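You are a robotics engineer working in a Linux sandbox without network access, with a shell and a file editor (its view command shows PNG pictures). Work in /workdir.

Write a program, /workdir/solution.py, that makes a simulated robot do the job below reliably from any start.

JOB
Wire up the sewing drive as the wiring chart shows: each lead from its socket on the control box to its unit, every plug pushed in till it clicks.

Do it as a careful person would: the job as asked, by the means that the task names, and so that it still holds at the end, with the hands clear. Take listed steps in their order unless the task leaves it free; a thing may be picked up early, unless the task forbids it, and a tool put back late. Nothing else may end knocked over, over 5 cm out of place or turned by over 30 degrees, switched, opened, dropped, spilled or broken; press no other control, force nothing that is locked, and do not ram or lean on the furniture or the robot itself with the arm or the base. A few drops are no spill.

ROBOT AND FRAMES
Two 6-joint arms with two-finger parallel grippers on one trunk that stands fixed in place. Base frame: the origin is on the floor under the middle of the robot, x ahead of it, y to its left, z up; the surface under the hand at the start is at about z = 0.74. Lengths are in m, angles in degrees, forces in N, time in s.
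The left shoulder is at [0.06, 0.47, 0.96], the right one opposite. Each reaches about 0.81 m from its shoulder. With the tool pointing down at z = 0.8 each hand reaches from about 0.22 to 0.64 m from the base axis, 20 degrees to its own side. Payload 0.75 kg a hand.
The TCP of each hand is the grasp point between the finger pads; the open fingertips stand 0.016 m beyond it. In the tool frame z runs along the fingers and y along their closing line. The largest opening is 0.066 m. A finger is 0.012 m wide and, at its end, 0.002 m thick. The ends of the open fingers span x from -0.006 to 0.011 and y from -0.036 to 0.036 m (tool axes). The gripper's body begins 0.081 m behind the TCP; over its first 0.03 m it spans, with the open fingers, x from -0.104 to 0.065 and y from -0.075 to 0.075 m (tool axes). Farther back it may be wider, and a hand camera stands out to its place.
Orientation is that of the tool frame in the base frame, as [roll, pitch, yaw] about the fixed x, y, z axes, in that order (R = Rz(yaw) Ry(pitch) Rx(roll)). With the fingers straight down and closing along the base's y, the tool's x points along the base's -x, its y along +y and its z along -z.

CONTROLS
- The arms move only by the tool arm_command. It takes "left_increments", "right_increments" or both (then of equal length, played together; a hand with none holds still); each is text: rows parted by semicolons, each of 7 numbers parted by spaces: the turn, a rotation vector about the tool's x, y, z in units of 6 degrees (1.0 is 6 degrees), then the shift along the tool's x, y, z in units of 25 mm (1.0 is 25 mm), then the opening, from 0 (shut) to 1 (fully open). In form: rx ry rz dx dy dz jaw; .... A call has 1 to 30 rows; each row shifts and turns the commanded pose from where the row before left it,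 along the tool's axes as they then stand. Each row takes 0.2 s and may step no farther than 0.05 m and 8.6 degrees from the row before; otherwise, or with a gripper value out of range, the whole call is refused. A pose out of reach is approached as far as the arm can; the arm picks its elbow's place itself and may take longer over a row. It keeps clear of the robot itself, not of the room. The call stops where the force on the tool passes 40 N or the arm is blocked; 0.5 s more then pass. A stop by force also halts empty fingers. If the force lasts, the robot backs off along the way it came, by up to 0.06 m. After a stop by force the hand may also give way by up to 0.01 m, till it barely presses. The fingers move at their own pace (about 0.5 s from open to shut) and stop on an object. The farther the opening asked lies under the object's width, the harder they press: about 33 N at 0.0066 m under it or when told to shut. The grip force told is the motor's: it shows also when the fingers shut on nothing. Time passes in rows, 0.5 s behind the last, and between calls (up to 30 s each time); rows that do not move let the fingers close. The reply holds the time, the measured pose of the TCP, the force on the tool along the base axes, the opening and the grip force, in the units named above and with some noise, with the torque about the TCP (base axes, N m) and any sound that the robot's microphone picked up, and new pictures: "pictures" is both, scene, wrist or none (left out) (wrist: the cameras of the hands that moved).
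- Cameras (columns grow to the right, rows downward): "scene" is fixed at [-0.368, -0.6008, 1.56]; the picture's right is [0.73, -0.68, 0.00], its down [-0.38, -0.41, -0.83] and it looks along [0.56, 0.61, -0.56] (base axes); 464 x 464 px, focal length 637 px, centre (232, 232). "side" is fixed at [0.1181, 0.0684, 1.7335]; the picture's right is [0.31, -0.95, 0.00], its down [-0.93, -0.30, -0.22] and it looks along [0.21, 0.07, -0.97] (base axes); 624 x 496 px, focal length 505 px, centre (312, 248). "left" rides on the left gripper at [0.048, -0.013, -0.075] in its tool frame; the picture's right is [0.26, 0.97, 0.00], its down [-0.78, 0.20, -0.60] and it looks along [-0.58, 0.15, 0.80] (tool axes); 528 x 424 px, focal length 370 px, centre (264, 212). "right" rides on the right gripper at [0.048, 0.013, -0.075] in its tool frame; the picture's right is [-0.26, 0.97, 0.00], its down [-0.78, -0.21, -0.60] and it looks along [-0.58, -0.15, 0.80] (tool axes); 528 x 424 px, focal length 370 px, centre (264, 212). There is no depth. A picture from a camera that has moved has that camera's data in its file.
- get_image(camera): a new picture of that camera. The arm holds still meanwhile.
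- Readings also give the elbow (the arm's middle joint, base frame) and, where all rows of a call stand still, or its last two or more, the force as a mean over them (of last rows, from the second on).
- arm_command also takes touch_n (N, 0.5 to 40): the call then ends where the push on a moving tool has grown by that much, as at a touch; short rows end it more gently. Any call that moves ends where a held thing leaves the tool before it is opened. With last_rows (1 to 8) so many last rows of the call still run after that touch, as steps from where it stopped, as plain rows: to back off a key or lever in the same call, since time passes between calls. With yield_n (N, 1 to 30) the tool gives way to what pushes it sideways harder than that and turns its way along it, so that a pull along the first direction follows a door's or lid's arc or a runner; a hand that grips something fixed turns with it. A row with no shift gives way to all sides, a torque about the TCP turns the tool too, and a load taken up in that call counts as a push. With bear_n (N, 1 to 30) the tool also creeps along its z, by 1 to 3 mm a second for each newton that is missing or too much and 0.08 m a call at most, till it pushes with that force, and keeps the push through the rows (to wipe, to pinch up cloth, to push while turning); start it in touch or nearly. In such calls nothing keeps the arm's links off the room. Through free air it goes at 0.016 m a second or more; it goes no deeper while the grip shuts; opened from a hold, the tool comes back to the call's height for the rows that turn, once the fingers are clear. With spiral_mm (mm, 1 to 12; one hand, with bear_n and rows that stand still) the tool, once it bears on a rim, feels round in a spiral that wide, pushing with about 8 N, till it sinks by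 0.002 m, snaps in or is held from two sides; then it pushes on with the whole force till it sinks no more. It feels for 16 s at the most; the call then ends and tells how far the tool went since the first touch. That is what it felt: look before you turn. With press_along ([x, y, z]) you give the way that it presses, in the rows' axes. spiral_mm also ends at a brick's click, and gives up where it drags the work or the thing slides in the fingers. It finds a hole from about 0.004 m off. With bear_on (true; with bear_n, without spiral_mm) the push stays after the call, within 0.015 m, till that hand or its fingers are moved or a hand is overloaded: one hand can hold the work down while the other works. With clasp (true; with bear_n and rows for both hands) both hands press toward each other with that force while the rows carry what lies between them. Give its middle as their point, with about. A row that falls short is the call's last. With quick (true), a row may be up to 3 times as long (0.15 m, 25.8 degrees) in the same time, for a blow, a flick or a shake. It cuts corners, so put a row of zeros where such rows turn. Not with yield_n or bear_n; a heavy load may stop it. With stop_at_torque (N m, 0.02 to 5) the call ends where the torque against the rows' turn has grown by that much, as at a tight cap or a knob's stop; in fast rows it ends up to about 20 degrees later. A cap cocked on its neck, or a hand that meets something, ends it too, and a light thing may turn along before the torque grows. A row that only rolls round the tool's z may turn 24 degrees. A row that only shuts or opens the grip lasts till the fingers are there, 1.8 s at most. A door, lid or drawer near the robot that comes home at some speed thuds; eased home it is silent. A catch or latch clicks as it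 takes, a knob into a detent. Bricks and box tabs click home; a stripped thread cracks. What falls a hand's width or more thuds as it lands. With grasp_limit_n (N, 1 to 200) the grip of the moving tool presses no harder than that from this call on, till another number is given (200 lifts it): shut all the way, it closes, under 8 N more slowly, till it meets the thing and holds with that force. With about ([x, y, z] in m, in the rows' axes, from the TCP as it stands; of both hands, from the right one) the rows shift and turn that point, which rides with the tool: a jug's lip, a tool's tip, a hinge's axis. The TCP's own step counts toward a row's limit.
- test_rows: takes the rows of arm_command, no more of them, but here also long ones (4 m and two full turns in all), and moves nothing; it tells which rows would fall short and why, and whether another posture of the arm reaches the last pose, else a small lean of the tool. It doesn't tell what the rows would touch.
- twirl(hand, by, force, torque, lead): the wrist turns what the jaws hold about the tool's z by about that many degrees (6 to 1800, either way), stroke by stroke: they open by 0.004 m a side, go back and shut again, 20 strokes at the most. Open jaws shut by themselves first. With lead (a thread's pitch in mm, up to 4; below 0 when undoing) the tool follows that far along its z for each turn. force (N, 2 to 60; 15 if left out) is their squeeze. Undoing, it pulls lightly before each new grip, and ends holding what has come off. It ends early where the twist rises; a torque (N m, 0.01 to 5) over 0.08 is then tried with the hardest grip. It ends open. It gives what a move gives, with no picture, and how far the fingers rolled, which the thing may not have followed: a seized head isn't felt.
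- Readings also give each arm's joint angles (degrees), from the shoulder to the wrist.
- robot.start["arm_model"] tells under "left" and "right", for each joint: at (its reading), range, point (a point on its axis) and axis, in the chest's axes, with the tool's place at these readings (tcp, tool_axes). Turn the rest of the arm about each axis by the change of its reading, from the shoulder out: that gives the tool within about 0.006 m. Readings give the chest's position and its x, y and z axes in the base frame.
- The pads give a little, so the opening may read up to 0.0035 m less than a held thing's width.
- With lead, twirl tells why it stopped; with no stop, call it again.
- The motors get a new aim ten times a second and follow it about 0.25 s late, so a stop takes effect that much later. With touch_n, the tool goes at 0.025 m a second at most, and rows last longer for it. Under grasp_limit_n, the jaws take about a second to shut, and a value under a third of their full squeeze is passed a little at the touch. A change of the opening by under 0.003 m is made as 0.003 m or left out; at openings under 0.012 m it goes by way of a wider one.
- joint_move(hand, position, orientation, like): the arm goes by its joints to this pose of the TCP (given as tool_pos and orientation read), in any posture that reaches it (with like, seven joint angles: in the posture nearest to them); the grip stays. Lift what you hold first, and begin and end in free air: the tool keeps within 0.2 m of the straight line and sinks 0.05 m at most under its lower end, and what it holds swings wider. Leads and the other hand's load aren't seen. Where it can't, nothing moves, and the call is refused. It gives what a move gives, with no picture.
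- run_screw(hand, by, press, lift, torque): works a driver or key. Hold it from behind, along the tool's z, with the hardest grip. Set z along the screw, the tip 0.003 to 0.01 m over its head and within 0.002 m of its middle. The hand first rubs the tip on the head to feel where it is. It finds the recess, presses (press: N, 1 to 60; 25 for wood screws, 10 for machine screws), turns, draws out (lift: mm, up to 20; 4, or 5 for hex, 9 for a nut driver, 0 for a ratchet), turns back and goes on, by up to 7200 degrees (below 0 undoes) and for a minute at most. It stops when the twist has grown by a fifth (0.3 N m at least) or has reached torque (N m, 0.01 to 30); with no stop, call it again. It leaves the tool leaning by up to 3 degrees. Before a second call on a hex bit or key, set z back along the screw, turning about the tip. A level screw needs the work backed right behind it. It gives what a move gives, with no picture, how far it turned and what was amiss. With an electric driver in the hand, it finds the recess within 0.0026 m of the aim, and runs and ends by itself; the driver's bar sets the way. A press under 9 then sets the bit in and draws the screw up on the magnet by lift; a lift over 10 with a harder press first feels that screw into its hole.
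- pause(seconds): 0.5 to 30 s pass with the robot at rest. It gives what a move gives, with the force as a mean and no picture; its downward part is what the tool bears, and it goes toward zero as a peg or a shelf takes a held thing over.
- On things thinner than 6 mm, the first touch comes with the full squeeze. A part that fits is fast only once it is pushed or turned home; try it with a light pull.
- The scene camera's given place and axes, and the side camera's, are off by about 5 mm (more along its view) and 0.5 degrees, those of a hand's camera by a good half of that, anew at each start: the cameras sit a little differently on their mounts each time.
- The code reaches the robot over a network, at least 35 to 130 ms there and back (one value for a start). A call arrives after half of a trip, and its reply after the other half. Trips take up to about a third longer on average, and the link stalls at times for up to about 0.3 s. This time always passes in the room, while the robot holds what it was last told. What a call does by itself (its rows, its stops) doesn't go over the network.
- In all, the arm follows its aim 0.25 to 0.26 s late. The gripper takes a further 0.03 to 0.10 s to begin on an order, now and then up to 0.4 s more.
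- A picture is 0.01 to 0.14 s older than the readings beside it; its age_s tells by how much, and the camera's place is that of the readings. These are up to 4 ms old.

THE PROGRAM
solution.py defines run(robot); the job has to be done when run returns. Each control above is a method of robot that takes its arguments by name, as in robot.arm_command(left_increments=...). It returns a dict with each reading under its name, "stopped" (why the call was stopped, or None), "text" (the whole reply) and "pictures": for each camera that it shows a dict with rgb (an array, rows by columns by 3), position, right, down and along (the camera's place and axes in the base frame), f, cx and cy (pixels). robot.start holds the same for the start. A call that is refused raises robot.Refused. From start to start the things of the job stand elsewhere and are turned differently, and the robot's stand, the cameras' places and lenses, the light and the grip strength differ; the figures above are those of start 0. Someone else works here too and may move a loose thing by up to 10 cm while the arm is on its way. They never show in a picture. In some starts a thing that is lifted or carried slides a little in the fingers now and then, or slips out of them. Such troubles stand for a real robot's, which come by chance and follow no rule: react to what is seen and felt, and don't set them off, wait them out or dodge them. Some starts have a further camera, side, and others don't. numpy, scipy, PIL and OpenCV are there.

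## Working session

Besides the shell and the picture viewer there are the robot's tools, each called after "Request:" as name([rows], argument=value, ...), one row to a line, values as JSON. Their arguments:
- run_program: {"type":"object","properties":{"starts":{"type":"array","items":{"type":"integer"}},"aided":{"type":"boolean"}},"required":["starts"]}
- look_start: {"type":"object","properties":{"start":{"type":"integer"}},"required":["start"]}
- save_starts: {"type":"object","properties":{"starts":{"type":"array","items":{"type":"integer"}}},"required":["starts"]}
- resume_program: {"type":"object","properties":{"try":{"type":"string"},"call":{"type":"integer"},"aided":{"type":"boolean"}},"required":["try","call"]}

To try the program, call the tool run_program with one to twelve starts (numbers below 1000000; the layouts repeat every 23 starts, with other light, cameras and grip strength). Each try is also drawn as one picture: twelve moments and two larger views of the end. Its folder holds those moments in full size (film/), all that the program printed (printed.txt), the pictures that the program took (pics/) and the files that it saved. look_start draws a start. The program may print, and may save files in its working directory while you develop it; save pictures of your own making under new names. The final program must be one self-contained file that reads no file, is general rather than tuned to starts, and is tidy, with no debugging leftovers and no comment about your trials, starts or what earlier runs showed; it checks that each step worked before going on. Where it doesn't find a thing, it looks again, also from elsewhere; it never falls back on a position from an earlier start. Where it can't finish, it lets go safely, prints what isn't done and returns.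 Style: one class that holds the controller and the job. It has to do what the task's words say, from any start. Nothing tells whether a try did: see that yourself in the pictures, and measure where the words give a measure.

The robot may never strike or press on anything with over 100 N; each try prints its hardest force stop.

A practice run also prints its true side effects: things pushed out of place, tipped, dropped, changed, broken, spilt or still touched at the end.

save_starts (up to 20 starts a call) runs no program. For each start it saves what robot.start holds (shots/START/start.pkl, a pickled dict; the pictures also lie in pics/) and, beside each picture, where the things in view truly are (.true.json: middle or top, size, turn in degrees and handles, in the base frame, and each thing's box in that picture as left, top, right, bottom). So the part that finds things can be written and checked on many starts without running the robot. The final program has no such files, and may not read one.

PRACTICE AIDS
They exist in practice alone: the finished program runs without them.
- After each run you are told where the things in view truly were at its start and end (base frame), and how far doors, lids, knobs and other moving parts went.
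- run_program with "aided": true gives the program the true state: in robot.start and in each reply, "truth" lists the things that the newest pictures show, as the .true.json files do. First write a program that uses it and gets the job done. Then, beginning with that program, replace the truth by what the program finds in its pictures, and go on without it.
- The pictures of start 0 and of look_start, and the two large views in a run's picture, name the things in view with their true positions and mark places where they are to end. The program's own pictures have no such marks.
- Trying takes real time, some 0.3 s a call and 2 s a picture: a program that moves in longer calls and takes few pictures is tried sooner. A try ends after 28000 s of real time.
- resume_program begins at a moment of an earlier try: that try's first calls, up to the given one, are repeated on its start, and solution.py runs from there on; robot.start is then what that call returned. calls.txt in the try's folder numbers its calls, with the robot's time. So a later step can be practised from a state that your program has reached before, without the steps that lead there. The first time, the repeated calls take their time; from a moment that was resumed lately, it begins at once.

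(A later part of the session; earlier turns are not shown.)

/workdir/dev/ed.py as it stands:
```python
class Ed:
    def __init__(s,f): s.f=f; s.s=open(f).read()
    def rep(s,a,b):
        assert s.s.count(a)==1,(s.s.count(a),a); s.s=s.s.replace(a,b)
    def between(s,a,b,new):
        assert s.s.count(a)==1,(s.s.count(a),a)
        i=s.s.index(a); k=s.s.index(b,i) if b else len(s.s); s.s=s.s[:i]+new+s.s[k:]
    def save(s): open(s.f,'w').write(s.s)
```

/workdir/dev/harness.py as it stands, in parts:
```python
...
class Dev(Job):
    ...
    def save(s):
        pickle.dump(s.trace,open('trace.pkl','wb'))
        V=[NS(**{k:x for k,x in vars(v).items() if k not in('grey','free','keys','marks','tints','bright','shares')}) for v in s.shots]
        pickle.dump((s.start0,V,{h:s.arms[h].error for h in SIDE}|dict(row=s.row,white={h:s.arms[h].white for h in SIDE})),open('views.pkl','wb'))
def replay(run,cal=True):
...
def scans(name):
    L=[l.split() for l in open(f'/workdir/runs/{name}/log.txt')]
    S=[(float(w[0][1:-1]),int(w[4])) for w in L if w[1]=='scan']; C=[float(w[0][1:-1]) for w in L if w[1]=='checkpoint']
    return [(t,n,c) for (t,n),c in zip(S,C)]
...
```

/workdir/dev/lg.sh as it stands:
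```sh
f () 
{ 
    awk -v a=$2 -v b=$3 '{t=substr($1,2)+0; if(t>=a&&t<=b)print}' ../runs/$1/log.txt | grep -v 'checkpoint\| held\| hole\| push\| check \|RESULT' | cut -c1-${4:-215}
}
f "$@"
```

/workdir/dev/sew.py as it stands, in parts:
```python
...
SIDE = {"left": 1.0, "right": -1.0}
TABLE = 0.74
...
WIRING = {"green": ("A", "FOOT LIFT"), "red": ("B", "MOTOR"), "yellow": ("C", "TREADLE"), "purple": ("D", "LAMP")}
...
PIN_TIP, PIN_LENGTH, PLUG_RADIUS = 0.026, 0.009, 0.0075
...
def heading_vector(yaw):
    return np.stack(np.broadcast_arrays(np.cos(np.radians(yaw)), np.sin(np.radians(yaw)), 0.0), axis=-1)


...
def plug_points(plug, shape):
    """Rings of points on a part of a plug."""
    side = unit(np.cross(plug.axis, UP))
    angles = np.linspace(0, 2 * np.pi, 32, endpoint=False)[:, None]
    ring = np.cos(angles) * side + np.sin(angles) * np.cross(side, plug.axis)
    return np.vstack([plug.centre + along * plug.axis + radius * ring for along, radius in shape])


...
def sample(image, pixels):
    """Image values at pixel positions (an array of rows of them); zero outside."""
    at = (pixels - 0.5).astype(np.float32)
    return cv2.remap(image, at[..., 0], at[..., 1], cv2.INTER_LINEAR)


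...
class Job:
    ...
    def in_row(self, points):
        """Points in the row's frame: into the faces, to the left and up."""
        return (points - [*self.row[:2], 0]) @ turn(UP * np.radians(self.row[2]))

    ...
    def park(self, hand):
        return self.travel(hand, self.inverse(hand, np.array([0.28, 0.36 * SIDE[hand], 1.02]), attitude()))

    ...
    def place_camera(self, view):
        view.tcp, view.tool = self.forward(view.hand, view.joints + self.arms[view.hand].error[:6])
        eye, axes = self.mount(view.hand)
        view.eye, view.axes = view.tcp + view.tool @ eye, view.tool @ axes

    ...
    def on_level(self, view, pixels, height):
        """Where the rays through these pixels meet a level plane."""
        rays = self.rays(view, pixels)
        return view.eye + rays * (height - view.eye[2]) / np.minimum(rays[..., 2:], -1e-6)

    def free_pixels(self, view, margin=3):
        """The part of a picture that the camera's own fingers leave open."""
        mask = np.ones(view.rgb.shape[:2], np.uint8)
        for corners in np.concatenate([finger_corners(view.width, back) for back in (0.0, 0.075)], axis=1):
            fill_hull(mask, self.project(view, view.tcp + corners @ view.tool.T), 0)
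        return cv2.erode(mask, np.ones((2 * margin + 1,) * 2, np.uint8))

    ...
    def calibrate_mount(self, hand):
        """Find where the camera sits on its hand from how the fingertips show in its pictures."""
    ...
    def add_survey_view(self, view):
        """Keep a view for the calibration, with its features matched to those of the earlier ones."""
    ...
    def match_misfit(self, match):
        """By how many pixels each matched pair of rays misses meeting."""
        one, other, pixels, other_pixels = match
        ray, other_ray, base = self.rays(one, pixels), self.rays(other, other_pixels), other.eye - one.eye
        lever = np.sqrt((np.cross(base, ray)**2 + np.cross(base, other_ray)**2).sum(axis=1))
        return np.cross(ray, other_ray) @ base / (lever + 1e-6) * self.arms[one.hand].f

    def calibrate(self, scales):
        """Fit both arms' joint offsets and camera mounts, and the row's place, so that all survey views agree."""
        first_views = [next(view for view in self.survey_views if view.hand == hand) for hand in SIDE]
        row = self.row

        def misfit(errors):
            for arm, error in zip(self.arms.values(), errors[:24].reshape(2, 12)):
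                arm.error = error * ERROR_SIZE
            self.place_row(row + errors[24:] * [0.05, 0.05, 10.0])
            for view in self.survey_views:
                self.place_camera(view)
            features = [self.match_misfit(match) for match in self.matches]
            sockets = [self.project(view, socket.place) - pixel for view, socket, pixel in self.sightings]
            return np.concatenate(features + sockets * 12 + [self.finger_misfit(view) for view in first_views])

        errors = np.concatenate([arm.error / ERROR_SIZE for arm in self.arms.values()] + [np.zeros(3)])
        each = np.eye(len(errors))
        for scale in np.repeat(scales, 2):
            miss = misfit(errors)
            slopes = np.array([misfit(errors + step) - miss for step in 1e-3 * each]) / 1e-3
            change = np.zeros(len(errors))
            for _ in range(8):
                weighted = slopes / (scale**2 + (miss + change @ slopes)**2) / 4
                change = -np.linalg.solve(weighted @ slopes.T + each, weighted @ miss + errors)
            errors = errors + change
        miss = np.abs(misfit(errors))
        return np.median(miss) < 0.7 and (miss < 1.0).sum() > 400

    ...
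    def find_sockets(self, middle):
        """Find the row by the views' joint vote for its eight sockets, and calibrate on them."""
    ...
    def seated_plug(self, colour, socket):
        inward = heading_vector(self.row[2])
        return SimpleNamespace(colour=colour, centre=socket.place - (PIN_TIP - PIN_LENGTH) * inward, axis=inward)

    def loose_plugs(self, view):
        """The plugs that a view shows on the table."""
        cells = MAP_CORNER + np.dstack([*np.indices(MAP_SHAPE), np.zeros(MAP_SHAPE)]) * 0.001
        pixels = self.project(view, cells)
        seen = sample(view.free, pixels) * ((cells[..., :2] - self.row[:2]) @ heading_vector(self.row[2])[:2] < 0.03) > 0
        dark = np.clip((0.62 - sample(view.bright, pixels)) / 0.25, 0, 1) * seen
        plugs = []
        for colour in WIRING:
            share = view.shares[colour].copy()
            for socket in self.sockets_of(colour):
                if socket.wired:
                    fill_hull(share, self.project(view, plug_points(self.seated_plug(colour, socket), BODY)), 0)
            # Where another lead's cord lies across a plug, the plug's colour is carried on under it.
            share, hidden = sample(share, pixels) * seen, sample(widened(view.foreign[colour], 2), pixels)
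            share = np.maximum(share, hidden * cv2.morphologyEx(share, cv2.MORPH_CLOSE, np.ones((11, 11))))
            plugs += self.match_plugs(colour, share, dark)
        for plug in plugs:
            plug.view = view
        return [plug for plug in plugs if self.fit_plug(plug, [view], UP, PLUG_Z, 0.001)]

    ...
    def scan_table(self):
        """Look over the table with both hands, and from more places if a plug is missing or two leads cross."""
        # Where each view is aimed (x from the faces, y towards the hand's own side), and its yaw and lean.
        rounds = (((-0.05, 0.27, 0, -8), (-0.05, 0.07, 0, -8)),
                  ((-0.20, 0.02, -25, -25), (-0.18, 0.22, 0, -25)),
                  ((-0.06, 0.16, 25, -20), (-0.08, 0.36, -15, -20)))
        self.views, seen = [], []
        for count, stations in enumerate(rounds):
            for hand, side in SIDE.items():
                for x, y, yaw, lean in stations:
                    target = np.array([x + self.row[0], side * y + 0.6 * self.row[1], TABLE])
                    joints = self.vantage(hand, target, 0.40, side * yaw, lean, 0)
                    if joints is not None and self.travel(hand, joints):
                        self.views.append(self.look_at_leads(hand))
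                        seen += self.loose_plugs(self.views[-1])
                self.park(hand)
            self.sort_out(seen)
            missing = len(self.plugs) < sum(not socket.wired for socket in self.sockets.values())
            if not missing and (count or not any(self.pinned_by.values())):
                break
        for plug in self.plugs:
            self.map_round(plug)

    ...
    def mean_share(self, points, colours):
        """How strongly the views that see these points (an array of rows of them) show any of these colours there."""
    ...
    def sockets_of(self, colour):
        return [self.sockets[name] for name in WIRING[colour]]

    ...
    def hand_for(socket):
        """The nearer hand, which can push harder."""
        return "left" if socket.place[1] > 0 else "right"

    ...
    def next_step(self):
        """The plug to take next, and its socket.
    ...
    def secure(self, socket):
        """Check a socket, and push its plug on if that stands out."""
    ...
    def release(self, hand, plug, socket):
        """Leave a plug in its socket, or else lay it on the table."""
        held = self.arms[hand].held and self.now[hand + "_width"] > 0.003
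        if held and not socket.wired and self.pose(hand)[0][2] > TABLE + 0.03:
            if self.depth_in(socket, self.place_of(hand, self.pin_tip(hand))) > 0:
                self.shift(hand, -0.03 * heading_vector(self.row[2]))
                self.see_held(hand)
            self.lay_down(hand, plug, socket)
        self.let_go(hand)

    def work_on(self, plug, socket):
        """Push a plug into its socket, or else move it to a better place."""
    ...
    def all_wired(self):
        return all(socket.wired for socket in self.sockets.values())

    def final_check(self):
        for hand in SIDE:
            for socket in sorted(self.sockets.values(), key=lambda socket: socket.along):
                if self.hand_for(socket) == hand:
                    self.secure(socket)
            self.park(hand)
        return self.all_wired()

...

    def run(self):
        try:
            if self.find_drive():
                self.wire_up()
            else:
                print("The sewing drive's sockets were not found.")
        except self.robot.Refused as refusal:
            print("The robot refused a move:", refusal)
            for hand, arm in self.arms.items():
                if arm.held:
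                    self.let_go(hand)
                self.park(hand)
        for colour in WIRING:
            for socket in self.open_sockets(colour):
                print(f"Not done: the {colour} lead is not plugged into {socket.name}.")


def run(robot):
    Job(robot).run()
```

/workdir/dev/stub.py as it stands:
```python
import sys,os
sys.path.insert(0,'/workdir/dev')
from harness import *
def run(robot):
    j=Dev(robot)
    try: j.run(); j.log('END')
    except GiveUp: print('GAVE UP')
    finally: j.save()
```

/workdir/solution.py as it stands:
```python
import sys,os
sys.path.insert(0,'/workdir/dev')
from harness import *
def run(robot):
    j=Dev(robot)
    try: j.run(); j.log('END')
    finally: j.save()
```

View /workdir/v/a.png

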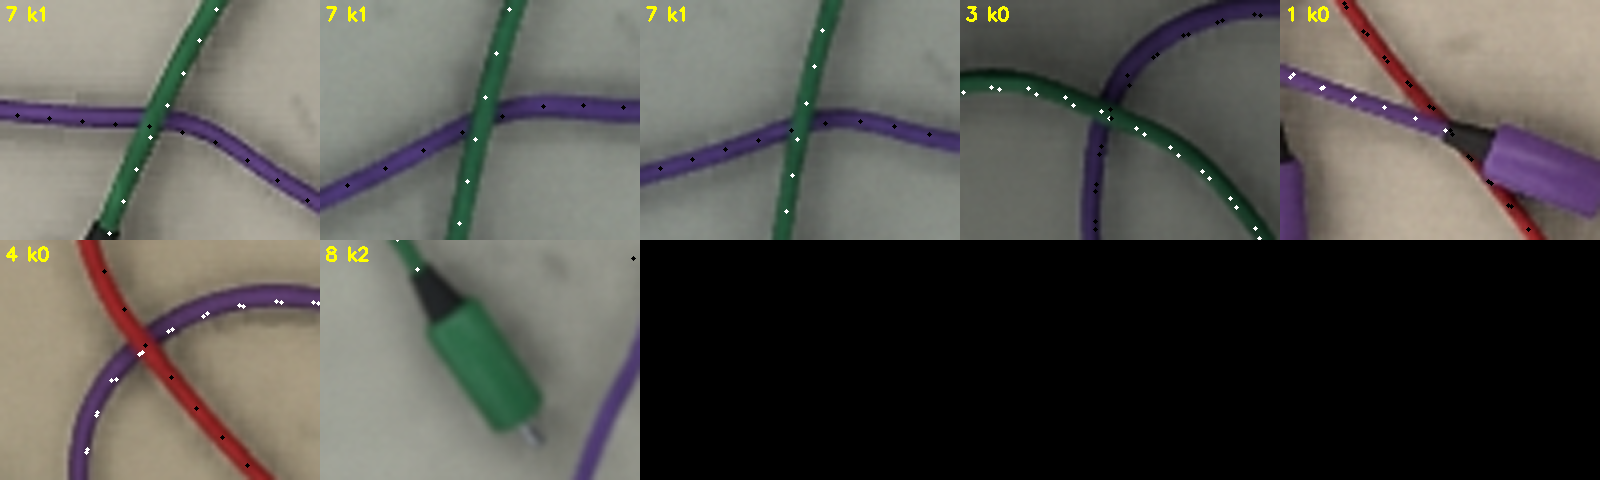

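```bash
cd /workdir/dev; cat > e1.py <<'E'
from ed import Ed
e=Ed('sew.py')
e.rep('''        seen = sample(view.free, pixels) * ((cells[..., :2] - self.row[:2]) @ heading_vector(self.row[2])[:2] < 0.03) > 0
''','''        depth, along, _ = np.moveaxis(self.in_row(cells), -1, 0)
        seen = (sample(view.free, pixels) > 0) & (depth < 0.03) & (along < 0.39)
''')
e.rep('''        held = self.arms[hand].held and self.now[hand + "_width"] > 0.003
''','''        held = self.arms[hand].held and self.now[hand + "_width"] > 1.5 * PLUG_RADIUS
''')
e.rep('''        # Where each view is aimed (x from the faces, y towards the hand's own side), and its yaw and lean.
        rounds = (((-0.05, 0.27, 0, -8), (-0.05, 0.07, 0, -8)),
                  ((-0.20, 0.02, -25, -25), (-0.18, 0.22, 0, -25)),
                  ((-0.06, 0.16, 25, -20), (-0.08, 0.36, -15, -20)))
''','''        # Where each view is aimed (x from the faces, y towards the hand's own side), and its yaw and lean.
        rounds = (((-0.05, 0.27, 0, -8), (-0.05, 0.07, 0, -8)),
                  ((-0.20, 0.02, -25, -25), (-0.18, 0.22, 0, -25)),
                  ((-0.06, 0.16, 25, -20), (-0.08, 0.36, -15, -20)),
                  self.dice.uniform((-0.2, 0.0, -40, -25), (0.0, 0.33, 40, 20), (3, 4)))
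''')
e.between('''    def final_check(self):''','''    def run(self):''','''    def secure_all(self, sockets):
        """Check these sockets from close by, and push on any plug that stands out."""
        for hand in SIDE:
            own = sorted((socket for socket in sockets if self.hand_for(socket) == hand), key=lambda socket: socket.along)
            for socket in own:
                self.secure(socket)
            if own:
                self.park(hand)
        return all(socket.wired for socket in sockets)

    def doubtful_sockets(self):
        """The wired sockets at which the last look over the table didn't show their plugs."""
        return [socket for colour in WIRING for socket in self.sockets_of(colour) if socket.wired
                and self.mean_share(plug_points(self.seated_plug(colour, socket), ((-0.008, 0.002), (0.008, 0.002)))[None], [colour]).mean() < 0.35]

    def wire_up(self):
        """Look and do one step after the other, till all is wired or nothing helps any more."""
        sockets, blank_looks = list(self.sockets.values()), 0
        for _ in range(40):
            if self.all_wired() and self.secure_all(sockets):
                return
            self.scan_table()
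            if not self.secure_all(self.doubtful_sockets()):
                continue
            if self.plugs:
                self.work_on(*self.next_step())
            elif self.secure_all(sockets) or (blank_looks := blank_looks + 1) > 3:
                return
        self.secure_all(sockets)

''')
e.save()
E
python3 e1.py; cat > t.py <<'E'
from harness import *
name='028_start3'; j,V=replay(name,False)
print([(v.n,v.hand[0],round(v.t)) for v in V[:24]])
oc=Job.calibrate
def cal(s,sc):
    r=oc(s,sc); m=np.abs(np.concatenate([s.match_misfit(m) for m in s.matches])); print('cal',sc,r,len(m),np.median(m).round(2),(m<1).sum(),[ (np.degrees(a.error[:6]).round(1),(a.error[9:]*1e3).round(1)) for a in s.arms.values()],len(s.sightings),s.row); return r
Job.calibrate=cal
for first in (0,21):
    j.survey_views, j.matches, j.sightings = [], [], []
    view=V[first]; j.place_camera(view)
    red, green, blue = np.moveaxis(cv2.blur(view.rgb, (3, 3)).astype(float), -1, 0)
    mask = (blue > 1.9 * red + 5) & (blue > 1.35 * green) & (green > red)
    _, _, boxes, centres = cv2.connectedComponentsWithStats(mask.astype(np.uint8))
    places = j.on_level(view, centres[1:], TABLE + 0.045); sizes = boxes[1:, 4] * (np.abs(places[:, 0] - 0.53) < 0.14)
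    middle=places[sizes.argmax()] + [-0.015, 0.162, 0.0]; print(middle,sizes.max())
    for h in SIDE:
        for v in V[first+1:first+21]:
            if v.hand==h: j.place_camera(v); v.free=j.free_pixels(v); j.add_survey_view(v)
        j.calibrate_mount(h)
    print(j.calibrate((15.0, 5.0, 2.0, 0.8)) and j.find_sockets(middle))
E
time python3 t.py
```

```text
[(0, 'r', 7), (1, 'l', 12), (2, 'l', 14), (3, 'l', 16), (4, 'l', 18), (5, 'l', 20), (6, 'l', 22), (7, 'l', 25), (8, 'l', 27), (9, 'l', 29), (10, 'l', 31), (11, 'r', 44), (12, 'r', 46), (13, 'r', 48), (14, 'r', 49), (15, 'r', 52), (16, 'r', 54), (17, 'r', 56), (18, 'r', 58), (19, 'r', 61), (20, 'r', 63), (21, 'r', 80), (22, 'l', 85), (23, 'l', 87)]
[0.443  0.0063 0.785 ] 3668
cal (15.0, 5.0, 2.0, 0.8) False 5997 0.77 3349 [(array([-0.5, -0. , -0.4,  2.2,  2.5,  0.2]), array([-0.1,  0.1,  3.9])), (array([ 0.9, -0.3, -0.4, -0.3, -0.2,  3. ]), array([-0.4,  0.7,  2.7]))] 0 [0. 0. 0.]
False
[0.4457 0.0061 0.785 ] 3882
cal (15.0, 5.0, 2.0, 0.8) False 6136 0.76 3329 [(array([-0.4, -0.1, -0.2,  2.2,  2.3,  0.3]), array([-0.3, -0.5,  4.7])), (array([ 1. , -0.1, -0.5, -0.2, -0.1,  3.2]), array([-1.2,  1. ,  2.8]))] 0 [0. 0. 0.]
False
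real	0m12.743s
user	0m16.580s
sys	0m0.313s
```

```bash
cd /workdir/dev; cat > t.py <<'E'
from harness import *
for name in ['028_start3','027_start3','027_start1','028_start2','027_start4','028_start5','028_start6','028_start7','028_start8']:
    j,V=replay(name); j.sightings=[]
    for v in V[1:21]: j.add_survey_view(v)
    M=[(m[0].hand[0]+m[1].hand[0],np.abs(j.match_misfit(m))) for m in j.matches]
    o=[]
    for k in('ll','rl','rr'):
        m=np.concatenate([x for h,x in M if h==k]); o.append(f'{k} n{len(m)} med {np.median(m):.2f} >5px {np.mean(m>5):.2f} med(<3) {np.median(m[m<3]):.2f}')
    print(name,' | '.join(o),[round(a.f) for a in j.arms.values()]); del j,V
E
time python3 t.py
```

```text
028_start3 ll n1393 med 0.73 >5px 0.32 med(<3) 0.44 | rl n3119 med 0.80 >5px 0.34 med(<3) 0.36 | rr n1655 med 1.09 >5px 0.40 med(<3) 0.53 [370, 370]
027_start3 ll n1417 med 0.68 >5px 0.30 med(<3) 0.39 | rl n3146 med 0.57 >5px 0.33 med(<3) 0.27 | rr n1651 med 0.95 >5px 0.41 med(<3) 0.35 [370, 370]
027_start1 ll n2335 med 0.67 >5px 0.32 med(<3) 0.33 | rl n2362 med 0.33 >5px 0.28 med(<3) 0.21 | rr n974 med 1.02 >5px 0.41 med(<3) 0.28 [370, 370]
028_start2 ll n1604 med 0.34 >5px 0.32 med(<3) 0.19 | rl n2209 med 0.40 >5px 0.30 med(<3) 0.23 | rr n837 med 2.25 >5px 0.46 med(<3) 0.20 [370, 370]
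027_start4 ll n1210 med 0.47 >5px 0.30 med(<3) 0.24 | rl n2513 med 0.41 >5px 0.35 med(<3) 0.19 | rr n1603 med 1.04 >5px 0.45 med(<3) 0.16 [370, 370]
028_start5 ll n1302 med 0.49 >5px 0.32 med(<3) 0.27 | rl n2969 med 0.72 >5px 0.36 med(<3) 0.34 | rr n1783 med 0.54 >5px 0.39 med(<3) 0.23 [370, 370]
028_start6 ll n1796 med 0.45 >5px 0.32 med(<3) 0.23 | rl n2526 med 0.47 >5px 0.32 med(<3) 0.24 | rr n1479 med 0.57 >5px 0.39 med(<3) 0.20 [370, 370]
028_start7 ll n1170 med 0.35 >5px 0.28 med(<3) 0.19 | rl n2771 med 0.46 >5px 0.32 med(<3) 0.24 | rr n1777 med 0.83 >5px 0.44 med(<3) 0.19 [370, 370]
028_start8 ll n1353 med 0.43 >5px 0.27 med(<3) 0.27 | rl n2560 med 0.42 >5px 0.31 med(<3) 0.24 | rr n1991 med 0.52 >5px 0.31 med(<3) 0.29 [370, 370]
real	0m22.546s
user	0m30.803s
sys	0m2.049s
```

```bash
cd /workdir/dev; cat > e1.py <<'E'
from ed import Ed
e=Ed('sew.py')
e.rep("return np.median(miss) < 0.7 and (miss < 1.0).sum() > 400","return (miss < 1.0).sum() > max(400, 0.25 * len(miss))")
e.save()
E
python3 e1.py; cp stub.py ../solution.py; python3 -c "import harness"; python3 -m pyflakes sew.py 2>&1 | head
```

```text
python3.13: No module named pyflakes
```

Request:
run_program(starts=[9,3,2,11])

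```text
start 9: the program ran to its end; ended at 1118 s after 864 calls; force stops 0; side effects: none; picture: runs/030_start9/film.png
truly, at the start (base frame, m): red lead middle [0.273, 0.145, 0.744]; red plug middle [0.39, 0.165, 0.747], turned -105.0 degrees; red plug middle [0.364, 0.069, 0.747], turned -105.0 degrees; yellow lead middle [0.307, 0.324, 0.743]; yellow plug middle [0.423, 0.351, 0.747], turned -102.0 degrees; yellow plug middle [0.402, 0.253, 0.747], turned -102.0 degrees; green lead middle [0.326, -0.244, 0.743]; green plug middle [0.397, -0.149, 0.747], turned -61.0 degrees; green plug middle [0.445, -0.237, 0.747], turned -61.0 degrees; purple lead middle [0.327, 0.086, 0.743]; purple plug middle [0.446, 0.082, 0.747], turned -116.0 degrees; purple plug middle [0.401, -0.007, 0.747], turned -116.0 degrees; keeper nut middle [0.404, 0.427, 0.749], turned -90.0 degrees; guide roller middle [0.254, 0.437, 0.747], turned -90.0 degrees; keeper plate middle [0.325, 0.463, 0.744], turned -90.0 degrees; arm handle middle [0.469, 0.483, 0.771], turned -90.0 degrees
truly, at the end (base frame, m): red lead middle [0.39, 0.185, 0.761]; red plug middle [0.483, 0.3, 0.781], turned -89.0 degrees; red plug middle [0.483, 0.071, 0.782], turned -90.0 degrees; yellow lead middle [0.382, 0.119, 0.761]; yellow plug middle [0.483, 0.21, 0.782], turned -90.0 degrees; yellow plug middle [0.483, 0.029, 0.782], turned -90.0 degrees; green lead middle [0.389, 0.001, 0.759]; green plug middle [0.483, 0.113, 0.782], turned -89.0 degrees; green plug middle [0.483, -0.11, 0.782], turned -89.0 degrees; purple lead middle [0.383, -0.107, 0.76]; purple plug middle [0.483, -0.013, 0.781], turned -89.0 degrees; purple plug middle [0.483, -0.2, 0.782], turned -90.0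 degrees; guide roller middle [0.254, 0.437, 0.747], turned -90.0 degrees; keeper plate middle [0.325, 0.463, 0.744], turned -90.0 degrees; guide roller middle [0.254, 0.495, 0.747], turned -90.0 degrees; keeper nut middle [0.404, 0.427, 0.749], turned -90.0 degrees

start 3: the program ran to its end; ended at 1126 s after 928 calls; force stops 0; side effects: none; picture: runs/030_start3/film.png
truly, at the start (base frame, m): red lead middle [0.272, 0.054, 0.743]; red plug middle [0.376, 0.11, 0.747], turned -86.0 degrees; red plug middle [0.383, 0.011, 0.747], turned -86.0 degrees; yellow lead middle [0.264, 0.309, 0.743]; yellow plug middle [0.381, 0.286, 0.747], turned -126.0 degrees; yellow plug middle [0.322, 0.205, 0.747], turned -126.0 degrees; green lead middle [0.265, -0.141, 0.744]; green plug middle [0.365, -0.077, 0.747], turned -83.0 degrees; green plug middle [0.379, -0.176, 0.747], turned -82.0 degrees; purple lead middle [0.269, -0.08, 0.743]; purple plug middle [0.381, -0.041, 0.747], turned -96.0 degrees; purple plug middle [0.372, -0.14, 0.747], turned -96.0 degrees; wiring chart middle [0.622, -0.003, 0.873], turned -91.0 degrees; keeper nut middle [0.354, 0.377, 0.749], turned -90.0 degrees; keeper plate middle [0.275, 0.413, 0.744], turned -90.0 degrees; arm handle middle [0.419, 0.433, 0.771], turned -90.0 degrees
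truly, at the end (base frame, m): red lead middle [0.34, 0.137, 0.76]; red plug middle [0.433, 0.25, 0.782], turned -89.0 degrees; red plug middle [0.432, 0.022, 0.782], turned -92.0 degrees; yellow lead middle [0.332, 0.071, 0.76]; yellow plug middle [0.433, 0.16, 0.782], turned -91.0 degrees; yellow plug middle [0.432, -0.021, 0.782], turned -90.0 degrees; green lead middle [0.338, -0.049, 0.763]; green plug middle [0.432, 0.063, 0.782], turned -89.0 degrees; green plug middle [0.432, -0.16, 0.782], turned -89.0 degrees; purple lead middle [0.332, -0.158, 0.761]; purple plug middle [0.432, -0.064, 0.782], turned -88.0 degrees; purple plug middle [0.432, -0.25, 0.782], turned -91.0 degrees; keeper nut middle [0.354, 0.377, 0.749], turned -90.0 degrees; keeper plate middle [0.275, 0.413, 0.744], turned -90.0 degrees; black lock pin middle [0.315, 0.503, 0.771], turned -90.0 degrees; green stop pin middle [0.359, 0.503, 0.78], turned -90.0 degrees

start 2: the program ran to its end; ended at 884 s after 767 calls; force stops 0; side effects: none; picture: runs/030_start2/film.png
truly, at the start (base frame, m): red lead middle [0.268, 0.039, 0.744]; red plug middle [0.384, 0.06, 0.747], turned -104.0 degrees; red plug middle [0.361, -0.035, 0.747], turned -106.0 degrees; yellow lead middle [0.307, 0.15, 0.743]; yellow plug middle [0.389, 0.237, 0.747], turned -68.0 degrees; yellow plug middle [0.427, 0.145, 0.747], turned -68.0 degrees; green lead middle [0.313, -0.256, 0.743]; green plug middle [0.427, -0.222, 0.747], turned -98.0 degrees; green plug middle [0.413, -0.321, 0.747], turned -98.0 degrees; purple lead middle [0.328, -0.025, 0.743]; purple plug middle [0.445, -0.046, 0.747], turned -125.0 degrees; purple plug middle [0.388, -0.128, 0.747], turned -125.0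 degrees; keeper nut middle [0.404, 0.327, 0.749], turned -90.0 degrees; guide roller middle [0.254, 0.337, 0.747], turned -90.0 degrees; keeper plate middle [0.325, 0.363, 0.744], turned -90.0 degrees; wiring chart middle [0.675, -0.059, 0.873], turned -88.0 degrees
truly, at the end (base frame, m): red lead middle [0.39, 0.085, 0.76]; red plug middle [0.483, 0.2, 0.782], turned -89.0 degrees; red plug middle [0.481, -0.029, 0.783], turned -91.0 degrees; yellow lead middle [0.381, 0.019, 0.764]; yellow plug middle [0.482, 0.11, 0.782], turned -89.0 degrees; green lead middle [0.388, -0.097, 0.764]; green plug middle [0.483, -0.21, 0.782], turned -91.0 degrees; purple lead middle [0.383, -0.208, 0.76]; purple plug middle [0.482, -0.114, 0.781], turned -89.0 degrees; purple plug middle [0.483, -0.3, 0.782], turned -90.0 degrees; black lock pin middle [0.365, 0.453, 0.771], turned -90.0 degrees; guide roller middle [0.254, 0.337, 0.747], turned -90.0 degrees; guide roller middle [0.254, 0.395, 0.747], turned -90.0 degrees; keeper plate middle [0.325, 0.363, 0.744], turned -90.0 degrees; green stop pin middle [0.409, 0.453, 0.78], turned -90.0 degrees; guide roller middle [0.254, 0.453, 0.747], turned -90.0 degrees

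start 11: the program ran to its end; ended at 1141 s after 953 calls; force stops 0; side effects: none; picture: runs/030_start11/film.png
truly, at the start (base frame, m): red lead middle [0.262, -0.081, 0.743]; red plug middle [0.375, -0.057, 0.747], turned -102.0 degrees; red plug middle [0.362, -0.148, 0.747], turned -102.0 degrees; yellow lead middle [0.285, 0.16, 0.743]; yellow plug middle [0.405, 0.161, 0.747], turned -114.0 degrees; yellow plug middle [0.364, 0.07, 0.747], turned -114.0 degrees; green lead middle [0.331, -0.296, 0.743]; green plug middle [0.446, -0.266, 0.747], turned -101.0 degrees; green plug middle [0.428, -0.365, 0.747], turned -101.0 degrees; purple lead middle [0.316, -0.111, 0.744]; purple plug middle [0.43, -0.146, 0.747], turned -130.0 degrees; purple plug middle [0.366, -0.22, 0.747], turned -134.0 degrees; guide roller middle [0.254, 0.287, 0.747], turned -90.0 degrees; keeper nut middle [0.404, 0.277, 0.749], turned -90.0 degrees; keeper plate middle [0.325, 0.313, 0.744], turned -90.0 degrees; guide roller middle [0.254, 0.345, 0.747], turned -90.0 degrees
truly, at the end (base frame, m): red lead middle [0.389, 0.034, 0.762]; red plug middle [0.482, 0.149, 0.782], turned -87.0 degrees; red plug middle [0.483, -0.078, 0.782], turned -92.0 degrees; yellow lead middle [0.382, -0.031, 0.762]; yellow plug middle [0.483, 0.06, 0.782], turned -90.0 degrees; yellow plug middle [0.483, -0.121, 0.782], turned -90.0 degrees; green lead middle [0.388, -0.149, 0.763]; green plug middle [0.483, -0.038, 0.782], turned -88.0 degrees; green plug middle [0.482, -0.26, 0.782], turned -91.0 degrees; purple lead middle [0.383, -0.26, 0.76]; purple plug middle [0.483, -0.163, 0.782], turned -90.0 degrees; purple plug middle [0.483, -0.35, 0.782],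 turned -91.0 degrees; black lock pin middle [0.365, 0.403, 0.771], turned -90.0 degrees; green stop pin middle [0.409, 0.403, 0.78], turned -90.0 degrees; guide roller middle [0.254, 0.403, 0.747], turned -90.0 degrees; keeper plate middle [0.325, 0.313, 0.744], turned -90.0 degrees
```

```bash
cd /workdir/dev; python3 sumry.py 030 | cut -c1-1500
```

```text
030_start11 [1141] SCANT8 | [116]g>__: r laid SCANT8 | [178]p>LA: r +9/19 SCANT7 | [258]y>__: r laid SCANT7 | [321]p>__: r laid | [374]r>MO: l +7/19 SCANT6 | [455]r>B: r +8/19 | [521]p>D: r +9/27 | [585]g>A: r +9/21 | [658]g>FO: rGRIPFAIL(pic110) SETBACK | [699]g>FO: rCORD | [746]g>FO: r +9/18 | [814]y>C: rGRIPFAIL(pic133) SETBACK | [858]y>C: r +8/23 | [926]y>TR: lCORDGRIPFAIL(pic149) SETBACK | [967]y>TR: l !snag[0.338 0.102 0.817] laid | [1017]y>TR: l laid | [1069]y>TR: l +8/22 
   checks 7.6 8. 9.8 9.3 9.7 9.4 9.5 9.6
030_start2 [884] SCANT8 | [115]y>__: l laid SCANT8 | [177]r>MO: l +8/20 SCANT7 | [255]r>B: r +11/19 | [321]g>__: r laid | [370]p>LA: r +9/20 | [436]p>D: r +9/23 | [498]g>A: r laid | [551]g>FO: r +9/20 | [614]g>A: l +11/30 | [681]y>C: l laid | [735]y>C: r +18/27 | [807]y>TR: l +8/19 
   checks 9. 8.3 9.4 8.8 9.5 9.6 10.6 10.1
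030_start3 [1126] SCANT8 | [131]y>__: l laid SCANT8 | [192]r>MO: l +8/19 SCANT7 | [270]r>B: l +10/24 SCANT6 | [354]y>C: l laid SCANT6 | [422]y>C: r +9/21 SCANT5 | [504]y>TR: l laid SCANT5 | [578]y>TR: l NOLINE laid SETBACK SCANT5 | [647]y>TR: l +11/21 SCANT4 | [733]g>__: r laid SCANT4 | [807]g>__: r laid | [863]p>LA: r +9/18 | [926]p>D: r +9/19 | [992]g>A: l +5/18 | [1055]g>FO: r +9/16 
   checks ?X* 8.3 8. 10.3 9.5 10.6 9.9 9.7 9.4
030_start9 [1118] SCANT8 | [121]g>__: r laid SCANT8 | [188]r>MO: l +11/22 SCANT7 | [275]r>__: l laid SCANT7 | [348]p>LA: r +13/23 SCANT6 | [437]p>D: r +9/25 SCANT5 | [522]g>A: r laid SCANT5 | [594]g>A: l +8/17 SCANT4 | [680]g>FO: r +9/24 SCANT3 | [767]y>C: l laid | [839]r>B: l +8/19 | [910]y>C: l +8/19 | [983]y>TR: l laid | [1039]y>TR: l +8/20 
   checks 9.9 9.6 9.4 9.9 9.2 9.4 9.4 9.3
```

```bash
cd /workdir/dev; cp sew.py sew_v6.py
bash lg.sh 030_start11 650 1070 240 | grep -v scan; awk '{t=substr($1,2)+0; if(t>=578&&t<=620)print}' ../runs/030_start3/log.txt | cut -c1-220;  python3 plan.py 3 030s11:8,9,11,13,14,15 030s3:5,6,7 030s9:1,2,3,5,8,9
```

```text
[658] WORK green [ 0.323 -0.298  0.747] -> FOOT LIFT [ 0.494 -0.255  0.782] for green {} aside 0.00
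[676]  grip False right body cost 2.69 yaw -61 lean -20 roll 8 along 11 w 21 depth 3.7 draw [-30.  -0.] pic 110 w 0.0038 moved [ 0.3  0.9 -0.1] z 7.1 tilt 0.8 miss [ 2.3 -0.7  1.2]
[699] WORK green [ 0.321 -0.275  0.747] -> FOOT LIFT [ 0.494 -0.255  0.782] for green {} aside 0.00
[718]  grip True right CORD cost 3.14 yaw -70 lean 0 roll 0 along -81 w 28 depth 2.0 draw [27. 75.] pic 117 w 0.0024 moved [ 0.9 -1.2  0. ] z 7.3 tilt -0.6 miss [1.  1.8 0.4]
[746] WORK green [ 0.329 -0.204  0.747] -> FOOT LIFT [ 0.494 -0.255  0.782] for green {} aside 0.00
[763]  grip True right direct cost 0.30 yaw -70 lean 21 roll 0 along 0 w 28 depth 5.3 draw [-30.  -0.] pic 124 w 0.0136 moved [ 0.8  0.2 -0.1] z 7.1 tilt 0.4 miss [0.6 1.2 1.1]
[814] WORK yellow [0.311 0.063 0.747] -> C [ 0.493 -0.116  0.782] for yellow {} aside 0.00
[833]  grip False right direct cost 1.49 yaw -43 lean 18 roll 8 along 0 w 21 depth 3.7 draw [ 0. -0.] pic 133 w 0.0206 moved [ 0.1  1.5 -0.4] z 6.8 tilt 0.2 miss [1.1 3.3 5.3]
[858] WORK yellow [0.311 0.063 0.747] -> C [ 0.493 -0.116  0.782] for yellow {} aside 0.00
[877]  grip True right direct cost 1.62 yaw -42 lean 18 roll 8 along 0 w 21 depth 3.6 draw [ 0. -0.] pic 140 w 0.0136 moved [ 0.   0.9 -0.4] z 6.7 tilt 0.2 miss [ 0.5  0.5 -0.3]
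[926] WORK yellow [0.389 0.127 0.747] -> TREADLE [0.491 0.065 0.782] for yellow {} aside 0.00
[943]  grip False left CORD cost 9.02 yaw 52 lean 0 roll 0 along -129 w 21 depth 2.0 draw [-49. -10.] pic 149 w 0.0206 moved [-0.2 -0.3 -0.1] z 7.3 tilt 0.0 miss [ 2.6 -2.9  5.1]
[967] WORK yellow [0.39  0.127 0.747] -> TREADLE [0.491 0.065 0.782] for yellow {} aside 0.00
[984]  grip True left body cost 9.59 yaw 54 lean 10 roll 8 along 4 w 28 depth 4.0 draw [0. 0.] pic 156 w 0.0136 moved [ 1.   1.4 -0.2] z 7.2 tilt 0.1 miss [ 3.1 -0.8  2.9]
[991]  ! SNAG left ['snag'] [0.338 0.102 0.817]
[994]  laid at [0.334 0.098 0.753] 43
[1017] WORK yellow [0.336 0.095 0.747] -> TREADLE [0.491 0.065 0.782] for yellow {} aside 0.00
[1033]  grip True left body cost 1.55 yaw 70 lean 0 roll -16 along 11 w 21 depth 3.6 draw [-30.  -0.] pic 164 w 0.0136 moved [ 2.3  0.5 -0.1] z 7.3 tilt 0.5 miss [ 0.1 -0.3  0.2]
[1045]  laid at [0.297 0.066 0.747] 40
[1069] WORK yellow [0.3   0.066 0.747] -> TREADLE [0.491 0.065 0.782] for yellow {} aside 0.00
[578] scan True pic 105 [('y', 277, 203, 71), ('g', 359, -74, 7), ('p', 375, -37, -5), ('p', 366, -137, -6), ('g', 374, -173, 8)]
[578] WORK yellow [0.278 0.204 0.747] -> TREADLE [0.442 0.164 0.782] for yellow {'p': ['g']} aside 0.00
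[595]  grip True left direct cost 0.00 yaw 72 lean 22 roll 0 along 0 w 28 depth 5.9 draw [0. 0.] pic 107 w 0.0135 moved [1.  1.8 0.1] z 7.8 tilt 0.5 miss [-0.3  0.6  1.5]
[598]  held [ 6.5 -1.1 10.9] lean 5.4 yaw -0.7 world [0.2699 0.1813 0.8078] 71.6 107.3 [] pic 108
[598]  hole None roll 1
[604]  laid at [0.28  0.203 0.751] 65
[615]  check TREADLE False  depth None pics 109 110
[617] RESULT False SETBACK
[617] checkpoint s8 call 486 rss 421 cpu 50 20:09:28
```

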